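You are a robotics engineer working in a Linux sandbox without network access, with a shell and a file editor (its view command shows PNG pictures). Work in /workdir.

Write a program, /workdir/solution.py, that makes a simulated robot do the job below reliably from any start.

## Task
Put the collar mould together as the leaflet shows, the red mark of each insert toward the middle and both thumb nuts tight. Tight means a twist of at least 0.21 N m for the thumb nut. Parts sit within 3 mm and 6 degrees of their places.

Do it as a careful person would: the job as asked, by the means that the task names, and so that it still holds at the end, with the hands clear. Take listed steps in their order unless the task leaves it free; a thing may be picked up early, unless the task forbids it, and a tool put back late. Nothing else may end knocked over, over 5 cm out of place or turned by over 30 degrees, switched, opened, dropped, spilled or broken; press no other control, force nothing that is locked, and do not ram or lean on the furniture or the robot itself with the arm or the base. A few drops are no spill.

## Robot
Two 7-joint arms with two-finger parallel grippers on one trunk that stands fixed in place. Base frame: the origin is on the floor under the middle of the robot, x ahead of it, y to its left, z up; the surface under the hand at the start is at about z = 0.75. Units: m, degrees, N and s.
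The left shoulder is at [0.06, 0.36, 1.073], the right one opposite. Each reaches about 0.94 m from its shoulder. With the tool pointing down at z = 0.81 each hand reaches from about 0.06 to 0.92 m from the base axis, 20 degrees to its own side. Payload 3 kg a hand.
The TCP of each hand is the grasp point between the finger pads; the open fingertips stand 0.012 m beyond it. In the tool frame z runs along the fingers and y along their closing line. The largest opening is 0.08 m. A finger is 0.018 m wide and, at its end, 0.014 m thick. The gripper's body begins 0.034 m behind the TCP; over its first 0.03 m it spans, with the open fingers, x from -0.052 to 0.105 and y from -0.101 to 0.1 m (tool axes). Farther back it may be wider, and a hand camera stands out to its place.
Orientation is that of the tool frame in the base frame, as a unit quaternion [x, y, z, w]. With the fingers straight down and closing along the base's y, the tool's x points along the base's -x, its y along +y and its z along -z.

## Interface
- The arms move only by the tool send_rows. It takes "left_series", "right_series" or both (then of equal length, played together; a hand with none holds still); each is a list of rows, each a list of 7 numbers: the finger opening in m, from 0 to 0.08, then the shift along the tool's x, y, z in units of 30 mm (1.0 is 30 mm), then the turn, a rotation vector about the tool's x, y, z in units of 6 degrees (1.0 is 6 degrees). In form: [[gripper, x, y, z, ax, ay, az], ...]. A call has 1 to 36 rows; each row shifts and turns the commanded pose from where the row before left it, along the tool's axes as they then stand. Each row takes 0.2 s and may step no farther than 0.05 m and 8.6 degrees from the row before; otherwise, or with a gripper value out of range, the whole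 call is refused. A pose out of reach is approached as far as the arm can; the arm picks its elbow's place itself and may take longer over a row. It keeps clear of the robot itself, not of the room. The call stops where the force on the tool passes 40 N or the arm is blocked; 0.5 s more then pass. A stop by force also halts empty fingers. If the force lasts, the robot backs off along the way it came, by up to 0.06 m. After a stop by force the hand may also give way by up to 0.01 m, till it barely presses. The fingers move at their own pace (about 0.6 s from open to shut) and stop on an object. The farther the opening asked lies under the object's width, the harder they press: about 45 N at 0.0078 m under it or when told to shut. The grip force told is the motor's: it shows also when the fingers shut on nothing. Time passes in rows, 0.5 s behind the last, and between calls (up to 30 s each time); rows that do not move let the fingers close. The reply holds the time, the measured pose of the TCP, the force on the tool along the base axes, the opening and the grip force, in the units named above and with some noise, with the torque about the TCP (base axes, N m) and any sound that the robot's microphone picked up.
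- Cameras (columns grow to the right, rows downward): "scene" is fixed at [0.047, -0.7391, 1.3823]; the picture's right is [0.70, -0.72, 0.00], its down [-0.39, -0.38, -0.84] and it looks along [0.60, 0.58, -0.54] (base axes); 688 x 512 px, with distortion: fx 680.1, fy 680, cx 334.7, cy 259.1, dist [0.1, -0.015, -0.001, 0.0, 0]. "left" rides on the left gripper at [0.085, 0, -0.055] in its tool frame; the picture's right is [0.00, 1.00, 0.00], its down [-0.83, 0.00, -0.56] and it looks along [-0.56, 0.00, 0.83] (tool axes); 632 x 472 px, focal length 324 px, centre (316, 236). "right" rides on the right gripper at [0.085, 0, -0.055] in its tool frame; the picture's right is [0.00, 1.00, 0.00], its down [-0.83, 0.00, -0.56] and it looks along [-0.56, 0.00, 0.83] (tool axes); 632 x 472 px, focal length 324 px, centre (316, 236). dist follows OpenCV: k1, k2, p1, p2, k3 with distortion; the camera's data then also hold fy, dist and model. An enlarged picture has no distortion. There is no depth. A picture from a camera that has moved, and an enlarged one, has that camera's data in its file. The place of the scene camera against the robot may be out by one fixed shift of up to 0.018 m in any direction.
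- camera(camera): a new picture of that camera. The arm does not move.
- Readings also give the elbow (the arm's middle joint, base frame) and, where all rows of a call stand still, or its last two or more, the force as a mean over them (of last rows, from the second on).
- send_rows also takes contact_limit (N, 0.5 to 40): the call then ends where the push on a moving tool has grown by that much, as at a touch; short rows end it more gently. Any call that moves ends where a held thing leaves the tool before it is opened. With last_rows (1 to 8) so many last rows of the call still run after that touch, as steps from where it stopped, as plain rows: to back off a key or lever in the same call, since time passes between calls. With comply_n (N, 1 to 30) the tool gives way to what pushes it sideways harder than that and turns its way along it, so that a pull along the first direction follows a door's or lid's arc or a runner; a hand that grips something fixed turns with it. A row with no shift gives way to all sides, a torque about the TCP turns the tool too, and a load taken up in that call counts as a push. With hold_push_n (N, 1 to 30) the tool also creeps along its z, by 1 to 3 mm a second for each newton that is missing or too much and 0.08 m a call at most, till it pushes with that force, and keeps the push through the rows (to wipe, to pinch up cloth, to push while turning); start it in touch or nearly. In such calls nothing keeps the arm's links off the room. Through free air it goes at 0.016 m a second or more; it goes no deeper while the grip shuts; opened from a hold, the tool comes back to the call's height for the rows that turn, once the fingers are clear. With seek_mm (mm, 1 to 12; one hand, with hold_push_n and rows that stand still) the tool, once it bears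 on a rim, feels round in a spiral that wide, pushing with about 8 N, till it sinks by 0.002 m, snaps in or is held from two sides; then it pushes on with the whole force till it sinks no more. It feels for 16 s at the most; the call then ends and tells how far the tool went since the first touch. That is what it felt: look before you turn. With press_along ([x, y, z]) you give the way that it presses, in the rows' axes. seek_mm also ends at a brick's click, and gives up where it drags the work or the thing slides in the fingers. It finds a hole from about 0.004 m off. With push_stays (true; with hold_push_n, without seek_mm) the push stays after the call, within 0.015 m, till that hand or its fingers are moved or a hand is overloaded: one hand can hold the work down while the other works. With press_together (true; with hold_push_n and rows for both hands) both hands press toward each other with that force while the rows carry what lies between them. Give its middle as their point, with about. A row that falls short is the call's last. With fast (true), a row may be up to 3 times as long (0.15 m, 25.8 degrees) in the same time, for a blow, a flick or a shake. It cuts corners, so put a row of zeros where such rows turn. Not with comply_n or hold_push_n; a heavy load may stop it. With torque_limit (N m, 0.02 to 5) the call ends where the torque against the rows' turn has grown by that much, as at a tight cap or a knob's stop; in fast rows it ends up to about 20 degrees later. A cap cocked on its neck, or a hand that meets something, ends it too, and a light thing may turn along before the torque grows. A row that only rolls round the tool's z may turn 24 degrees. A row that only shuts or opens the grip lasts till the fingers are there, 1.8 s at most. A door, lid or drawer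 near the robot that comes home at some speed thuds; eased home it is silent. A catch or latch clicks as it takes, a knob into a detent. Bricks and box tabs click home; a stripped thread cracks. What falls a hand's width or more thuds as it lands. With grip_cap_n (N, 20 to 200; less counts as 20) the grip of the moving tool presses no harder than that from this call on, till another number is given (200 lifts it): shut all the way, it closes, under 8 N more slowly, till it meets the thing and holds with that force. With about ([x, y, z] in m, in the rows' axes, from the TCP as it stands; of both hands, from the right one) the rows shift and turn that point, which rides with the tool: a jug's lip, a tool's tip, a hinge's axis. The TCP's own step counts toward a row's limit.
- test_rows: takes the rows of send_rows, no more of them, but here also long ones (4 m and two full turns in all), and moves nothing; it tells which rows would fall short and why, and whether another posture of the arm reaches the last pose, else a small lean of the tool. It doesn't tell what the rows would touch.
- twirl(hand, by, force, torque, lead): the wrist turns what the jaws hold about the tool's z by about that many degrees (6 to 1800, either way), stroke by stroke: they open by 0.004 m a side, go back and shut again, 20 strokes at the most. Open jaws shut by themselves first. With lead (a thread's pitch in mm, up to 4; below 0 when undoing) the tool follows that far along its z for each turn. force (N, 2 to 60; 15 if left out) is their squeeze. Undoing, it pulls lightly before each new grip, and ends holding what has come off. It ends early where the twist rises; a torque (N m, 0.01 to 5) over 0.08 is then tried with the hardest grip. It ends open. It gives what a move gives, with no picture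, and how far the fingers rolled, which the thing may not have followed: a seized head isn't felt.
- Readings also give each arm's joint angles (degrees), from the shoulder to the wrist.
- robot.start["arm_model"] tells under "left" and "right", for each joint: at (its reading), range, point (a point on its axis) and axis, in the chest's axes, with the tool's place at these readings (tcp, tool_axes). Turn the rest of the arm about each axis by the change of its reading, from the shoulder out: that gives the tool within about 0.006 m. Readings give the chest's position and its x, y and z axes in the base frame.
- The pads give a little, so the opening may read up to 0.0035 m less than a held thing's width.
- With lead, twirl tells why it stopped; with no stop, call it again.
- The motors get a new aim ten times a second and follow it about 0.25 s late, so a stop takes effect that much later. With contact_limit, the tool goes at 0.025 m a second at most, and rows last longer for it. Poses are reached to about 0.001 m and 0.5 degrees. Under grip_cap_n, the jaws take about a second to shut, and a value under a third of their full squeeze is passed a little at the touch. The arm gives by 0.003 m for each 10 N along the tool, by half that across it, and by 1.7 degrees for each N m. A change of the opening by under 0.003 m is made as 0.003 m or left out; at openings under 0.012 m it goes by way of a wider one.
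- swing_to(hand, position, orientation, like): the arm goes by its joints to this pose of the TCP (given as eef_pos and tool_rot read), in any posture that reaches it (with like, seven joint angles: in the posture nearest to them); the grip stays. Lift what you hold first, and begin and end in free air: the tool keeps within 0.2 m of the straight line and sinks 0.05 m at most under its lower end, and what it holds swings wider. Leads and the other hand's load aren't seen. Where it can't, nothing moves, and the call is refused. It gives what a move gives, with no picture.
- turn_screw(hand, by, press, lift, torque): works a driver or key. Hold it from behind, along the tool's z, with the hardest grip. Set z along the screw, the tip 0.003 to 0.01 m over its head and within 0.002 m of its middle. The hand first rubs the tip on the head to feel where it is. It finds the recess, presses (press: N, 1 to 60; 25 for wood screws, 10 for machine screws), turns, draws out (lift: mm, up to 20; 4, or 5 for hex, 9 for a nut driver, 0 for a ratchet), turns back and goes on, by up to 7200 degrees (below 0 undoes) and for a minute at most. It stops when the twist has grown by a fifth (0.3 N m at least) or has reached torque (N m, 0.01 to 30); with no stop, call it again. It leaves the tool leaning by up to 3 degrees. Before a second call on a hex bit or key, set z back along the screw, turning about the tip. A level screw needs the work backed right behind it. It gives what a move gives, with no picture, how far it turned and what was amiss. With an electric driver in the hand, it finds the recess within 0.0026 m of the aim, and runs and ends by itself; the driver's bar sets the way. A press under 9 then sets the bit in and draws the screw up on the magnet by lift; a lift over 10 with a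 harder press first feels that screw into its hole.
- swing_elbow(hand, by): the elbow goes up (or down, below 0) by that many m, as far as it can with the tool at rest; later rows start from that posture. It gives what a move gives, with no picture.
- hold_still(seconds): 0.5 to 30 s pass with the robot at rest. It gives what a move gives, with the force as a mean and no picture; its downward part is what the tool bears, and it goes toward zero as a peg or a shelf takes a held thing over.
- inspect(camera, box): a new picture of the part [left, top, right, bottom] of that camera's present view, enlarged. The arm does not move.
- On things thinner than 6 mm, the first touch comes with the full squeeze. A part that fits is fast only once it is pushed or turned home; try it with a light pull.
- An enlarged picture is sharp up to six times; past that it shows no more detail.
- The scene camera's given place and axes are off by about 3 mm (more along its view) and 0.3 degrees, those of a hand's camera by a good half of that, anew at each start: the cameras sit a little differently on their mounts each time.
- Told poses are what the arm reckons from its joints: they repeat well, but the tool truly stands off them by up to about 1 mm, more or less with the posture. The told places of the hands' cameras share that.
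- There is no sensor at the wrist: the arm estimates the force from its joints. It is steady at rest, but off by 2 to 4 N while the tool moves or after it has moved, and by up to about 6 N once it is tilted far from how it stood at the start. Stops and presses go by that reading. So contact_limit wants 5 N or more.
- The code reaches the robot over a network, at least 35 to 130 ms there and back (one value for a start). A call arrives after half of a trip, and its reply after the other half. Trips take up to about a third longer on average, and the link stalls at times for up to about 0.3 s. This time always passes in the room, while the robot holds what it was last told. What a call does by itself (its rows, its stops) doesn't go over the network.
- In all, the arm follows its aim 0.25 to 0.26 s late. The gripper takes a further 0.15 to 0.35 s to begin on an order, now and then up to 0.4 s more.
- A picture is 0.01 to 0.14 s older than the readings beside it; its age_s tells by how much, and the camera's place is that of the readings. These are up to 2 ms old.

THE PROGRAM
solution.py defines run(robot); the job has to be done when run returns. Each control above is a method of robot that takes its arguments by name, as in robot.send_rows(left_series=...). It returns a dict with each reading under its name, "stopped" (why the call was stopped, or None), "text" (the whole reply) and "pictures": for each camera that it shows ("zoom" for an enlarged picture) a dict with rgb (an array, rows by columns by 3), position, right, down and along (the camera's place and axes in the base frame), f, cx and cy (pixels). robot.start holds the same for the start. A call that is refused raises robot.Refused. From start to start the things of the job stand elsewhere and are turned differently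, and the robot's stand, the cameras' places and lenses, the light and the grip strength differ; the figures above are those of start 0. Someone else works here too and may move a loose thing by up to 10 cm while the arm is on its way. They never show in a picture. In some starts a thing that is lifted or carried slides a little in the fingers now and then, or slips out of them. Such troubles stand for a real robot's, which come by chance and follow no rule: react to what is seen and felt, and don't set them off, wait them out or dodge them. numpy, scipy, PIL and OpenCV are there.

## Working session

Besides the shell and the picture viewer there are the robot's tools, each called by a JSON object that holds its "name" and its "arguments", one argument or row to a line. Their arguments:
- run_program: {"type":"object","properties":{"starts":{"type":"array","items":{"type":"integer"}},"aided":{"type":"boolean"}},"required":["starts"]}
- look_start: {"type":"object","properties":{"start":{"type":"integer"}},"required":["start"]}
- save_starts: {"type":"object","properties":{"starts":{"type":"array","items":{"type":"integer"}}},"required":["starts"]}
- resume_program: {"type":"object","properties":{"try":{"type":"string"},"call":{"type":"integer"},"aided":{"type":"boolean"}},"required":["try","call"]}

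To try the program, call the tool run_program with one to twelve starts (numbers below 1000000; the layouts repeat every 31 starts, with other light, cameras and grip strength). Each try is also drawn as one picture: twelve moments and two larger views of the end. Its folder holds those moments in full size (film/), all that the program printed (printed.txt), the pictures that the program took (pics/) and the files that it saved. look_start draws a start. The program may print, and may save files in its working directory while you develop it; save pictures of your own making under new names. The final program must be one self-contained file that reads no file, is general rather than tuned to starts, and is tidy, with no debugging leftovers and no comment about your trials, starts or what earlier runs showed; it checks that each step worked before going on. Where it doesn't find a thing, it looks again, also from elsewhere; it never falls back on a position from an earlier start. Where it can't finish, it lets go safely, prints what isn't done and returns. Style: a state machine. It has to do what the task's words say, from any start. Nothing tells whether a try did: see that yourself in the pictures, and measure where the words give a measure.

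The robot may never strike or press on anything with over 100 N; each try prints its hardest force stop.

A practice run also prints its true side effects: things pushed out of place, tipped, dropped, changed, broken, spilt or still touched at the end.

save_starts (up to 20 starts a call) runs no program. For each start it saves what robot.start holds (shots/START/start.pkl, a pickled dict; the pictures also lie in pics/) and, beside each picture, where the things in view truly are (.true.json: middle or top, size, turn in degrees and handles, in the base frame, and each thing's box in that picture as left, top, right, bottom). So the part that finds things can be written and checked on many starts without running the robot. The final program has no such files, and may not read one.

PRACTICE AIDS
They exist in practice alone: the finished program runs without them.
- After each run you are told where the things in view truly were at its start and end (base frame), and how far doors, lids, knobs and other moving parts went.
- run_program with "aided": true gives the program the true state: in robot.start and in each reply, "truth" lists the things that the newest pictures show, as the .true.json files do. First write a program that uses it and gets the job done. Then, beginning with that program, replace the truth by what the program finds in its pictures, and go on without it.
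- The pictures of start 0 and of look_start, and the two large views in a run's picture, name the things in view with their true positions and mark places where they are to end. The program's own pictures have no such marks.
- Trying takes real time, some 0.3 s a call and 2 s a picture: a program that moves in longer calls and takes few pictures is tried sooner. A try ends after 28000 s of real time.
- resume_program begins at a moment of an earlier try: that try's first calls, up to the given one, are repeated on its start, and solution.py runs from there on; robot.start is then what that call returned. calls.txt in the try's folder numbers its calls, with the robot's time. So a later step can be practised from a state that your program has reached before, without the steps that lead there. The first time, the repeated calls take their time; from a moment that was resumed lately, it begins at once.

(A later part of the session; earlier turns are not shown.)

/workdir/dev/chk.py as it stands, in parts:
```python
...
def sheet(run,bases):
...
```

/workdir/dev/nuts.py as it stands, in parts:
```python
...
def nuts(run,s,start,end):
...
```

{"name": "run_program", "arguments": {
  "starts": [1012,1013,1014,1015,1016,1017,1018,1019,1020,1021,1022,1023]
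}}

```text
start 1012: the program ran to its end; ended at 503 s after 348 calls; force stops 0; side effects: none; picture: runs/050_start1012/film.png
truly, at the start (base frame, m): mould base middle [0.632, -0.051, 0.785], turned -99.0 degrees; cavity insert middle [0.52, -0.055, 0.763], turned 20.0 degrees; core pin middle [0.542, -0.253, 0.774], turned -87.0 degrees; guide pin middle [0.608, -0.267, 0.77], turned 156.0 degrees; cavity insert middle [0.732, 0.237, 0.763], turned -33.0 degrees; core pin middle [0.544, -0.292, 0.774], turned -87.0 degrees; guide pin middle [0.525, -0.176, 0.77], turned -51.0 degrees; cover plate middle [0.561, 0.215, 0.756], turned -122.0 degrees; sprue bush middle [0.661, -0.466, 0.761], turned -97.0 degrees; thumb nut middle [0.475, -0.132, 0.759], turned -39.0 degrees; thumb nut middle [0.478, -0.38, 0.759], turned -172.0 degrees; pin block middle [0.546, -0.337, 0.758], turned -87.0 degrees; leaflet middle [0.83, -0.041, 0.883], turned -84.0 degrees
truly, at the end (base frame, m): mould base middle [0.632, -0.051, 0.785], turned -99.0 degrees; core pin middle [0.627, -0.086, 0.786], turned -84.0 degrees; guide pin middle [0.643, 0.022, 0.786], turned 163.0 degrees; core pin middle [0.638, -0.015, 0.786], turned -84.0 degrees; guide pin middle [0.621, -0.124, 0.786], turned -45.0 degrees; cover plate middle [0.633, -0.051, 0.798], turned -99.0 degrees; sprue bush middle [0.633, -0.051, 0.804], turned -90.0 degrees; thumb nut middle [0.647, 0.046, 0.813], turned -78.0 degrees; thumb nut middle [0.617, -0.148, 0.813], turned 167.0 degrees; pin block middle [0.545, -0.337, 0.758], turned -87.0 degrees; leaflet middle [0.83, -0.041, 0.883], turned -84.0 degrees
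the cavity insert is in its place
the cavity insert is in its place
the core pin is in its place
the core pin is in its place
the guide pin is in its place
the guide pin is in its place
the cover plate is in its place
the sprue bush is in its place
the thumb nut is in its place
the thumb nut is tight
the thumb nut is in its place
the thumb nut is tight
the mould is together and both nuts are tight

start 1013: the program ran to its end; ended at 577 s after 402 calls; force stops 0; side effects: none; picture: runs/050_start1013/film.png
truly, at the start (base frame, m): mould base middle [0.745, 0.164, 0.785], turned -92.0 degrees; cavity insert middle [0.656, 0.192, 0.763], turned -93.0 degrees; core pin middle [0.752, -0.088, 0.774], turned -90.0 degrees; guide pin middle [0.696, -0.231, 0.77], turned -44.0 degrees; cavity insert middle [0.729, 0.368, 0.763], turned -75.0 degrees; core pin middle [0.752, -0.127, 0.774], turned -90.0 degrees; guide pin middle [0.875, -0.206, 0.77], turned 59.0 degrees; cover plate middle [0.585, 0.273, 0.756], turned 92.0 degrees; sprue bush middle [0.601, -0.01, 0.761], turned -144.0 degrees; thumb nut middle [0.63, -0.283, 0.759], turned 50.0 degrees; thumb nut middle [0.643, -0.343, 0.759], turned -54.0 degrees; pin block middle [0.752, -0.172, 0.758], turned -90.0 degrees
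truly, at the end (base frame, m): mould base middle [0.687, 0.068, 0.785], turned -91.0 degrees; cavity insert middle [0.687, 0.032, 0.779], turned 89.0 degrees; core pin middle [0.687, 0.032, 0.786], turned -91.0 degrees; guide pin middle [0.686, -0.006, 0.786], turned -45.0 degrees; cavity insert middle [0.688, 0.104, 0.779], turned -91.0 degrees; core pin middle [0.688, 0.104, 0.786], turned -90.0 degrees; guide pin middle [0.689, 0.142, 0.786], turned 72.0 degrees; cover plate middle [0.687, 0.068, 0.798], turned 88.0 degrees; sprue bush middle [0.687, 0.068, 0.804], turned -160.0 degrees; thumb nut middle [0.685, -0.03, 0.813], turned 21.0 degrees; thumb nut middle [0.689, 0.166, 0.813], turned -84.0 degrees; pin block middle [0.751, -0.172, 0.758], turned -90.0 degrees
the cavity insert is in its place
the cavity insert is in its place
the core pin is in its place
the core pin is in its place
the guide pin is in its place
the guide pin is in its place
the cover plate is in its place
the sprue bush is in its place
the thumb nut is in its place
the thumb nut is tight
the thumb nut is in its place
the thumb nut is tight
the mould is together and both nuts are tight

start 1014: the program ran to its end; ended at 576 s after 412 calls; force stops 0; side effects: none; picture: runs/050_start1014/film.png
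truly, at the start (base frame, m): mould base middle [0.798, 0.14, 0.785], turned -78.0 degrees; cavity insert middle [0.666, 0.128, 0.763], turned 24.0 degrees; core pin middle [0.785, -0.072, 0.774], turned -90.0 degrees; guide pin middle [0.846, -0.218, 0.77], turned -71.0 degrees; cavity insert middle [0.844, 0.353, 0.763], turned 1.0 degrees; core pin middle [0.785, -0.111, 0.774], turned -90.0 degrees; guide pin middle [0.657, 0.011, 0.77], turned 39.0 degrees; cover plate middle [0.647, 0.31, 0.756], turned -95.0 degrees; sprue bush middle [0.718, -0.3, 0.761], turned -174.0 degrees; thumb nut middle [0.679, -0.035, 0.759], turned 122.0 degrees; thumb nut middle [0.716, -0.249, 0.759], turned -62.0 degrees; pin block middle [0.785, -0.156, 0.758], turned -90.0 degrees
truly, at the end (base frame, m): mould base middle [0.749, 0.116, 0.785], turned -99.0 degrees; core pin middle [0.756, 0.152, 0.786], turned -100.0 degrees; guide pin middle [0.761, 0.189, 0.786], turned -50.0 degrees; core pin middle [0.743, 0.081, 0.786], turned -99.0 degrees; cover plate middle [0.75, 0.116, 0.798], turned -99.0 degrees; sprue bush middle [0.75, 0.116, 0.804], turned 178.0 degrees; thumb nut middle [0.765, 0.213, 0.813], turned 97.0 degrees; thumb nut middle [0.734, 0.02, 0.813], turned -89.0 degrees; pin block middle [0.785, -0.156, 0.758], turned -90.0 degrees
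the cavity insert is in its place
the cavity insert is in its place
the core pin is in its place
the core pin is in its place
the guide pin is in its place
the guide pin is in its place
the cover plate is in its place
the sprue bush is in its place
the thumb nut is in its place
the thumb nut is tight
the thumb nut is in its place
the thumb nut is tight
the mould is together and both nuts are tight

start 1015: the program ran to its end; ended at 541 s after 374 calls; force stops 0; side effects: none; picture: runs/050_start1015/film.png
truly, at the start (base frame, m): mould base middle [0.557, 0.066, 0.785], turned 119.0 degrees; cavity insert middle [0.683, 0.27, 0.763], turned 53.0 degrees; core pin middle [0.571, -0.116, 0.774], turned -72.0 degrees; guide pin middle [0.698, 0.066, 0.77], turned 119.0 degrees; cavity insert middle [0.814, 0.375, 0.763], turned 142.0 degrees; core pin middle [0.583, -0.153, 0.774], turned -72.0 degrees; guide pin middle [0.495, -0.218, 0.77], turned 76.0 degrees; cover plate middle [0.54, 0.344, 0.756], turned -78.0 degrees; sprue bush middle [0.784, -0.225, 0.761], turned -89.0 degrees; thumb nut middle [0.691, 0.136, 0.759], turned 10.0 degrees; thumb nut middle [0.579, -0.354, 0.759], turned 168.0 degrees; leaflet middle [0.86, 0.106, 0.883], turned -90.0 degrees; pin block middle [0.597, -0.196, 0.758], turned -72.0 degrees
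truly, at the end (base frame, m): mould base middle [0.556, 0.066, 0.785], turned 118.0 degrees; cavity insert middle [0.574, 0.035, 0.779], turned 118.0 degrees; core pin middle [0.574, 0.035, 0.786], turned -77.0 degrees; guide pin middle [0.521, 0.131, 0.786], turned 103.0 degrees; cavity insert middle [0.539, 0.098, 0.779], turned -62.0 degrees; core pin middle [0.539, 0.098, 0.786], turned -62.0 degrees; guide pin middle [0.592, 0.001, 0.786], turned 74.0 degrees; cover plate middle [0.557, 0.065, 0.798], turned -61.0 degrees; sprue bush middle [0.557, 0.065, 0.804], turned -91.0 degrees; thumb nut middle [0.51, 0.152, 0.813], turned -21.0 degrees; thumb nut middle [0.603, -0.02, 0.813], turned 145.0 degrees; pin block middle [0.597, -0.196, 0.758], turned -72.0 degrees; leaflet middle [0.86, 0.106, 0.883], turned -90.0 degrees
the cavity insert is in its place
the cavity insert is in its place
the core pin is in its place
the core pin is in its place
the guide pin is in its place
the guide pin is in its place
the cover plate is in its place
the sprue bush is in its place
the thumb nut is in its place
the thumb nut is tight
the thumb nut is in its place
the thumb nut is tight
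the mould is together and both nuts are tight

start 1016: the program ran to its end; ended at 563 s after 376 calls; force stops 1, the hardest at 40 N; side effects: none; picture: runs/050_start1016/film.png
truly, at the start (base frame, m): mould base middle [0.667, -0.139, 0.785], turned 179.0 degrees; cavity insert middle [0.794, 0.028, 0.763], turned -113.0 degrees; core pin middle [0.72, -0.262, 0.774], turned -94.0 degrees; guide pin middle [0.788, -0.506, 0.77], turned -98.0 degrees; cavity insert middle [0.831, 0.215, 0.763], turned 40.0 degrees; core pin middle [0.717, -0.301, 0.774], turned -94.0 degrees; guide pin middle [0.718, -0.472, 0.77], turned 74.0 degrees; cover plate middle [0.678, 0.225, 0.756], turned 108.0 degrees; sprue bush middle [0.65, -0.335, 0.761], turned 6.0 degrees; thumb nut middle [0.635, -0.282, 0.759], turned 118.0 degrees; thumb nut middle [0.627, -0.395, 0.759], turned -58.0 degrees; pin block middle [0.714, -0.346, 0.758], turned -94.0 degrees
truly, at the end (base frame, m): mould base middle [0.666, -0.139, 0.785], turned 179.0 degrees; cavity insert middle [0.703, -0.139, 0.779], turned 179.0 degrees; core pin middle [0.63, -0.139, 0.786], turned -90.0 degrees; guide pin middle [0.592, -0.138, 0.786], turned -99.0 degrees; cavity insert middle [0.631, -0.139, 0.779], turned -1.0 degrees; core pin middle [0.703, -0.139, 0.786], turned -91.0 degrees; guide pin middle [0.741, -0.14, 0.786], turned 73.0 degrees; cover plate middle [0.666, -0.139, 0.798], turned 179.0 degrees; sprue bush middle [0.666, -0.139, 0.804], turned 5.0 degrees; thumb nut middle [0.568, -0.138, 0.813], turned 87.0 degrees; thumb nut middle [0.764, -0.141, 0.813], turned -85.0 degrees; pin block middle [0.713, -0.346, 0.758], turned -94.0 degrees
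the cavity insert is in its place
the cavity insert is in its place
the core pin is in its place
the core pin is in its place
the guide pin is in its place
the guide pin is in its place
the cover plate is in its place
the sprue bush is in its place
the thumb nut is in its place
run_down: the nut cannot be turned: stopped in row 9 (right hand): the force on the tool passed its limit at 40 N (the readings are from after the stop); the commanded pose is now the measured one
the thumb nut is tight
the thumb nut is in its place
the thumb nut is tight
the mould is together and both nuts are tight

start 1017: the program ran to its end; ended at 452 s after 338 calls; force stops 0; side effects: none; picture: runs/050_start1017/film.png
truly, at the start (base frame, m): mould base middle [0.734, 0.105, 0.785], turned 83.0 degrees; cavity insert middle [0.734, 0.31, 0.763], turned 155.0 degrees; core pin middle [0.623, 0.014, 0.774], turned -91.0 degrees; guide pin middle [0.7, -0.14, 0.77], turned 66.0 degrees; cavity insert middle [0.722, 0.43, 0.763], turned -179.0 degrees; core pin middle [0.622, -0.025, 0.774], turned -91.0 degrees; guide pin middle [0.684, -0.048, 0.77], turned 110.0 degrees; cover plate middle [0.635, 0.375, 0.756], turned 86.0 degrees; sprue bush middle [0.747, -0.059, 0.761], turned -35.0 degrees; thumb nut middle [0.563, 0.136, 0.759], turned -50.0 degrees; thumb nut middle [0.531, -0.119, 0.759], turned -56.0 degrees; pin block middle [0.621, -0.07, 0.758], turned -91.0 degrees; leaflet middle [0.911, 0.121, 0.883], turned -90.0 degrees
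truly, at the end (base frame, m): mould base middle [0.734, 0.105, 0.785], turned 83.0 degrees; core pin middle [0.729, 0.069, 0.786], turned -81.0 degrees; guide pin middle [0.743, 0.178, 0.786], turned 13.0 degrees; core pin middle [0.739, 0.14, 0.786], turned -82.0 degrees; guide pin middle [0.725, 0.032, 0.786], turned 97.0 degrees; cover plate middle [0.734, 0.104, 0.798], turned 83.0 degrees; sprue bush middle [0.733, 0.104, 0.804], turned -42.0 degrees; thumb nut middle [0.746, 0.202, 0.813], turned -66.0 degrees; thumb nut middle [0.721, 0.008, 0.813], turned -97.0 degrees; pin block middle [0.621, -0.07, 0.758], turned -91.0 degrees
the cavity insert is in its place
the cavity insert is in its place
the core pin is in its place
the core pin is in its place
the guide pin is in its place
the guide pin is in its place
the cover plate is in its place
the sprue bush is in its place
the thumb nut is in its place
the thumb nut is tight
the thumb nut is in its place
the thumb nut is tight
the mould is together and both nuts are tight

start 1018: the program ran to its end; ended at 566 s after 378 calls; force stops 0; side effects: none; picture: runs/050_start1018/film.png
truly, at the start (base frame, m): mould base middle [0.522, -0.032, 0.785], turned -95.0 degrees; cavity insert middle [0.408, -0.022, 0.763], turned -5.0 degrees; core pin middle [0.487, -0.244, 0.774], turned -89.0 degrees; guide pin middle [0.557, -0.196, 0.77], turned 5.0 degrees; cavity insert middle [0.489, 0.328, 0.763], turned 45.0 degrees; core pin middle [0.487, -0.283, 0.774], turned -89.0 degrees; guide pin middle [0.328, -0.24, 0.77], turned 24.0 degrees; cover plate middle [0.354, 0.274, 0.756], turned -87.0 degrees; sprue bush middle [0.427, -0.161, 0.761], turned 34.0 degrees; thumb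 nut middle [0.365, -0.183, 0.759], turned -148.0 degrees; thumb nut middle [0.569, -0.363, 0.759], turned -157.0 degrees; leaflet middle [0.715, 0.032, 0.883], turned -89.0 degrees; pin block middle [0.488, -0.329, 0.758], turned -89.0 degrees
truly, at the end (base frame, m): mould base middle [0.522, -0.032, 0.785], turned -95.0 degrees; cavity insert middle [0.525, 0.004, 0.779], turned -95.0 degrees; core pin middle [0.52, -0.067, 0.786], turned -94.0 degrees; guide pin middle [0.528, 0.042, 0.786], turned 14.0 degrees; cavity insert middle [0.519, -0.068, 0.779], turned 85.0 degrees; core pin middle [0.525, 0.005, 0.786], turned -80.0 degrees; guide pin middle [0.516, -0.105, 0.786], turned 19.0 degrees; cover plate middle [0.522, -0.031, 0.798], turned -94.0 degrees; sprue bush middle [0.523, -0.031, 0.804], turned 45.0 degrees; thumb nut middle [0.514, -0.129, 0.813], turned 174.0 degrees; thumb nut middle [0.53, 0.066, 0.813], turned -171.0 degrees; pin block middle [0.488, -0.329, 0.758], turned -89.0 degrees; leaflet middle [0.715, 0.032, 0.883], turned -89.0 degrees
the cavity insert is in its place
the cavity insert is in its place
the core pin is in its place
the core pin is in its place
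the guide pin is in its place
the guide pin is in its place
the cover plate is in its place
the sprue bush is in its place
the thumb nut is in its place
the thumb nut is tight
the thumb nut is in its place
the thumb nut is tight
the mould is together and both nuts are tight

start 1019: the program ran to its end; ended at 502 s after 358 calls; force stops 0; side effects: none; picture: runs/050_start1019/film.png
truly, at the start (base frame, m): mould base middle [0.651, 0.109, 0.785], turned 163.0 degrees; cavity insert middle [0.745, 0.26, 0.763], turned 87.0 degrees; core pin middle [0.716, -0.02, 0.774], turned -77.0 degrees; guide pin middle [0.643, -0.179, 0.77], turned 134.0 degrees; cavity insert middle [0.763, 0.369, 0.763], turned -51.0 degrees; core pin middle [0.725, -0.058, 0.774], turned -77.0 degrees; guide pin middle [0.647, -0.005, 0.77], turned -64.0 degrees; cover plate middle [0.571, 0.324, 0.756], turned 87.0 degrees; sprue bush middle [0.529, -0.035, 0.761], turned 69.0 degrees; thumb nut middle [0.574, -0.118, 0.759], turned -102.0 degrees; thumb nut middle [0.803, -0.254, 0.759], turned -46.0 degrees; pin block middle [0.735, -0.102, 0.758], turned -77.0 degrees; leaflet middle [0.909, 0.12, 0.883], turned -90.0 degrees
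truly, at the end (base frame, m): mould base middle [0.651, 0.109, 0.785], turned 163.0 degrees; core pin middle [0.686, 0.099, 0.786], turned -77.0 degrees; guide pin middle [0.581, 0.132, 0.786], turned 131.0 degrees; cavity insert middle [0.686, 0.099, 0.779], turned 163.0 degrees; core pin middle [0.617, 0.12, 0.786], turned -77.0 degrees; guide pin middle [0.722, 0.088, 0.786], turned -66.0 degrees; cover plate middle [0.652, 0.109, 0.798], turned 163.0 degrees; sprue bush middle [0.652, 0.11, 0.804], turned 67.0 degrees; thumb nut middle [0.745, 0.081, 0.813], turned -134.0 degrees; thumb nut middle [0.558, 0.138, 0.813], turned -77.0 degrees; pin block middle [0.734, -0.102, 0.758], turned -76.0 degrees
the cavity insert is in its place
the cavity insert is in its place
the core pin is in its place
the core pin is in its place
the guide pin is in its place
the guide pin is in its place
the cover plate is in its place
the sprue bush is in its place
the thumb nut is in its place
the thumb nut is tight
the thumb nut is in its place
the thumb nut is tight
the mould is together and both nuts are tight

start 1020: the program ran to its end; ended at 463 s after 346 calls; force stops 0; side effects: none; picture: runs/050_start1020/film.png
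truly, at the start (base frame, m): mould base middle [0.685, 0.042, 0.785], turned -94.0 degrees; cavity insert middle [0.576, -0.037, 0.763], turned 155.0 degrees; core pin middle [0.656, -0.204, 0.774], turned -94.0 degrees; guide pin middle [0.821, -0.274, 0.77], turned -2.0 degrees; cavity insert middle [0.777, 0.321, 0.763], turned -78.0 degrees; core pin middle [0.654, -0.243, 0.774], turned -94.0 degrees; guide pin middle [0.725, -0.155, 0.77], turned 80.0 degrees; cover plate middle [0.532, 0.175, 0.756], turned 93.0 degrees; sprue bush middle [0.838, -0.349, 0.761], turned -121.0 degrees; thumb nut middle [0.644, -0.136, 0.759], turned 164.0 degrees; thumb nut middle [0.574, -0.173, 0.759], turned -94.0 degrees; pin block middle [0.651, -0.288, 0.758], turned -94.0 degrees; leaflet middle [0.906, 0.011, 0.883], turned -92.0 degrees
truly, at the end (base frame, m): mould base middle [0.684, 0.042, 0.785], turned -94.0 degrees; core pin middle [0.682, 0.006, 0.786], turned -93.0 degrees; guide pin middle [0.689, 0.116, 0.786], turned 9.0 degrees; core pin middle [0.686, 0.079, 0.786], turned -94.0 degrees; guide pin middle [0.679, -0.032, 0.786], turned 76.0 degrees; cover plate middle [0.683, 0.042, 0.798], turned 86.0 degrees; sprue bush middle [0.684, 0.042, 0.804], turned -124.0 degrees; thumb nut middle [0.678, -0.056, 0.813], turned 125.0 degrees; thumb nut middle [0.69, 0.14, 0.813], turned -125.0 degrees; pin block middle [0.651, -0.288, 0.758], turned -94.0 degrees
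the cavity insert is in its place
the cavity insert is in its place
the core pin is in its place
the core pin is in its place
the guide pin is in its place
the guide pin is in its place
the cover plate is in its place
the sprue bush is in its place
the thumb nut is in its place
the thumb nut is tight
the thumb nut is in its place
the thumb nut is tight
the mould is together and both nuts are tight

start 1021: the program ran to its end; ended at 535 s after 386 calls; force stops 0; side effects: none; picture: runs/050_start1021/film.png
truly, at the start (base frame, m): mould base middle [0.7, -0.005, 0.785], turned -1.0 degrees; cavity insert middle [0.702, 0.106, 0.763], turned -11.0 degrees; core pin middle [0.8, -0.188, 0.774], turned -90.0 degrees; guide pin middle [0.685, -0.197, 0.77], turned -131.0 degrees; cavity insert middle [0.691, 0.221, 0.763], turned 174.0 degrees; core pin middle [0.801, -0.227, 0.774], turned -90.0 degrees; guide pin middle [0.573, -0.148, 0.77], turned -168.0 degrees; cover plate middle [0.701, 0.349, 0.756], turned -166.0 degrees; sprue bush middle [0.609, -0.212, 0.761], turned -6.0 degrees; thumb nut middle [0.784, -0.132, 0.759], turned 66.0 degrees; thumb nut middle [0.722, -0.121, 0.759], turned -1.0 degrees; pin block middle [0.801, -0.272, 0.758], turned -90.0 degrees; leaflet middle [0.967, -0.088, 0.883], turned -90.0 degrees
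truly, at the end (base frame, m): mould base middle [0.692, 0.051, 0.785], turned 24.0 degrees; core pin middle [0.725, 0.066, 0.786], turned -96.0 degrees; guide pin middle [0.624, 0.021, 0.786], turned -139.0 degrees; core pin middle [0.659, 0.036, 0.786], turned -81.0 degrees; guide pin middle [0.759, 0.081, 0.786], turned -174.0 degrees; cover plate middle [0.691, 0.051, 0.798], turned -156.0 degrees; sprue bush middle [0.691, 0.051, 0.804], turned 3.0 degrees; thumb nut middle [0.781, 0.091, 0.813], turned 34.0 degrees; thumb nut middle [0.602, 0.011, 0.813], turned -35.0 degrees; pin block middle [0.801, -0.272, 0.758], turned -89.0 degrees
the cavity insert is in its place
the cavity insert is in its place
the core pin is in its place
the core pin is in its place
the guide pin is in its place
the guide pin is in its place
the cover plate is in its place
the sprue bush is in its place
the thumb nut is in its place
the thumb nut is tight
the thumb nut is in its place
the thumb nut is tight
the mould is together and both nuts are tight

start 1022: the program ran to its end; ended at 618 s after 462 calls; force stops 0; side effects: none; picture: runs/050_start1022/film.png
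truly, at the start (base frame, m): mould base middle [0.561, -0.052, 0.785], turned -77.0 degrees; cavity insert middle [0.618, 0.166, 0.763], turned -70.0 degrees; core pin middle [0.656, -0.276, 0.774], turned -108.0 degrees; guide pin middle [0.772, -0.33, 0.77], turned 89.0 degrees; cavity insert middle [0.863, 0.259, 0.763], turned 28.0 degrees; core pin middle [0.644, -0.313, 0.774], turned -108.0 degrees; guide pin middle [0.556, -0.215, 0.77], turned 53.0 degrees; cover plate middle [0.529, 0.244, 0.756], turned -82.0 degrees; sprue bush middle [0.52, -0.384, 0.761], turned 91.0 degrees; thumb nut middle [0.675, -0.022, 0.759], turned -19.0 degrees; thumb nut middle [0.523, -0.328, 0.759], turned 125.0 degrees; pin block middle [0.63, -0.356, 0.758], turned -108.0 degrees; leaflet middle [0.837, -0.029, 0.883], turned -94.0 degrees
truly, at the end (base frame, m): mould base middle [0.561, -0.052, 0.785], turned -77.0 degrees; core pin middle [0.569, -0.087, 0.787], turned -108.0 degrees; guide pin middle [0.545, 0.02, 0.786], turned 87.0 degrees; core pin middle [0.553, -0.017, 0.786], turned -107.0 degrees; guide pin middle [0.577, -0.124, 0.786], turned 50.0 degrees; cover plate middle [0.561, -0.053, 0.798], turned -77.0 degrees; sprue bush middle [0.561, -0.053, 0.804], turned 89.0 degrees; thumb nut middle [0.539, 0.044, 0.813], turned -42.0 degrees; thumb nut middle [0.582, -0.148, 0.813], turned 82.0 degrees; pin block middle [0.63, -0.356, 0.758], turned -108.0 degrees
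the cavity insert is in its place
carry: the left hand did not get through: stopped in row 4 (left hand): the held thing left the tool; the commanded pose is now the measured one
the cavity insert is in its place
the core pin is in its place
the core pin is in its place
the guide pin is in its place
the guide pin is in its place
the cover plate is in its place
the sprue bush is in its place
carry: the right hand did not get through: stopped in row 4 (right hand): the held thing left the tool; the commanded pose is now the measured one
the thumb nut is in its place
the thumb nut is tight
the thumb nut is in its place
the thumb nut is tight
the mould is together and both nuts are tight

start 1023: the program ran to its end; ended at 561 s after 408 calls; force stops 0; side effects: none; picture: runs/050_start1023/film.png
truly, at the start (base frame, m): mould base middle [0.618, -0.021, 0.785], turned -171.0 degrees; cavity insert middle [0.708, 0.147, 0.763], turned -9.0 degrees; core pin middle [0.574, -0.21, 0.774], turned -67.0 degrees; guide pin middle [0.652, -0.431, 0.77], turned 163.0 degrees; cavity insert middle [0.631, 0.192, 0.763], turned 97.0 degrees; core pin middle [0.59, -0.246, 0.774], turned -67.0 degrees; guide pin middle [0.73, -0.332, 0.77], turned 75.0 degrees; cover plate middle [0.522, 0.239, 0.756], turned -98.0 degrees; sprue bush middle [0.617, -0.54, 0.761], turned -39.0 degrees; thumb nut middle [0.493, -0.287, 0.759], turned 87.0 degrees; thumb nut middle [0.603, -0.449, 0.759], turned -137.0 degrees; pin block middle [0.607, -0.288, 0.758], turned -67.0 degrees
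truly, at the end (base frame, m): mould base middle [0.607, -0.019, 0.785], turned -171.0 degrees; cavity insert middle [0.572, -0.024, 0.779], turned 9.0 degrees; core pin middle [0.572, -0.024, 0.786], turned -38.0 degrees; guide pin middle [0.534, -0.03, 0.786], turned 156.0 degrees; cavity insert middle [0.643, -0.013, 0.779], turned -171.0 degrees; core pin middle [0.643, -0.013, 0.786], turned -66.0 degrees; guide pin middle [0.68, -0.007, 0.786], turned 69.0 degrees; cover plate middle [0.608, -0.019, 0.798], turned -171.0 degrees; sprue bush middle [0.608, -0.019, 0.804], turned -29.0 degrees; thumb nut middle [0.511, -0.034, 0.813], turned 64.0 degrees; thumb nut middle [0.704, -0.003, 0.813], turned -157.0 degrees; pin block middle [0.607, -0.288, 0.758], turned -67.0 degrees; leaflet middle [0.865, -0.107, 0.883], turned -91.0 degrees
the cavity insert is in its place
the cavity insert is in its place
the core pin is in its place
the core pin is in its place
the guide pin is in its place
the guide pin is in its place
carry: the right hand did not get through: stopped in row 4 (right hand): the held thing left the tool; the commanded pose is now the measured one
the cover plate is in its place
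the sprue bush is in its place
the thumb nut is in its place
the thumb nut is tight
the thumb nut is in its place
the thumb nut is tight
the mould is together and both nuts are tight
```

```bash
cd /workdir/dev; python - <<'E'
from chk import *
sheet('050',{1012:(.632,-.051,-99),1013:(.687,.068,-91),1014:(.749,.116,-99),1015:(.556,.066,118),1016:(.666,-.139,179),1017:(.734,.105,83),1018:(.522,-.032,-95),1019:(.651,.109,163),1020:(.684,.042,-94),1021:(.692,.051,24),1022:(.561,-.052,-77),1023:(.607,-.019,-171)})
from nuts import *
D={1012:([(.475,-.132,-39),(.478,-.38,-172)],[(.647,.046,-78),(.617,-.148,167)]),
1013:([(.63,-.283,50),(.643,-.343,-54)],[(.685,-.03,21),(.689,.166,-84)]),
1014:([(.679,-.035,122),(.716,-.249,-62)],[(.765,.213,97),(.734,.02,-89)]),
1015:([(.691,.136,10),(.579,-.354,168)],[(.51,.152,-21),(.603,-.02,145)]),
1016:([(.635,-.282,118),(.627,-.395,-58)],[(.568,-.138,87),(.764,-.141,-85)]),
1017:([(.563,.136,-50),(.531,-.119,-56)],[(.746,.202,-66),(.721,.008,-97)]),
1018:([(.365,-.183,-148),(.569,-.363,-157)],[(.514,-.129,174),(.53,.066,-171)]),
1019:([(.574,-.118,-102),(.803,-.254,-46)],[(.745,.081,-134),(.558,.138,-77)]),
1020:([(.644,-.136,164),(.574,-.173,-94)],[(.678,-.056,125),(.69,.14,-125)]),
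1021:([(.784,-.132,66),(.722,-.121,-1)],[(.781,.091,34),(.602,.011,-35)]),
1022:([(.675,-.022,-19),(.523,-.328,125)],[(.539,.044,-42),(.582,-.148,82)]),
1023:([(.493,-.287,87),(.603,-.449,-137)],[(.511,-.034,64),(.704,-.003,-157)])}
for s,(a,b) in D.items(): nuts('050',s,a,b)
E
```

```text
1012 ['-30', '-27']
1013 ['-27', '-28']
1014 ['-30', '-32']
1015 ['-29', '-21']
1016 ['-30', '-25']
1017 ['-23', '-34']
1018 ['-34', '-24']
1019 ['-29', '-28']
1020 ['-35', '-27']
1021 ['-26', '-28']
1022 ['-20', '-41']
1023 ['-32', '-28']
```

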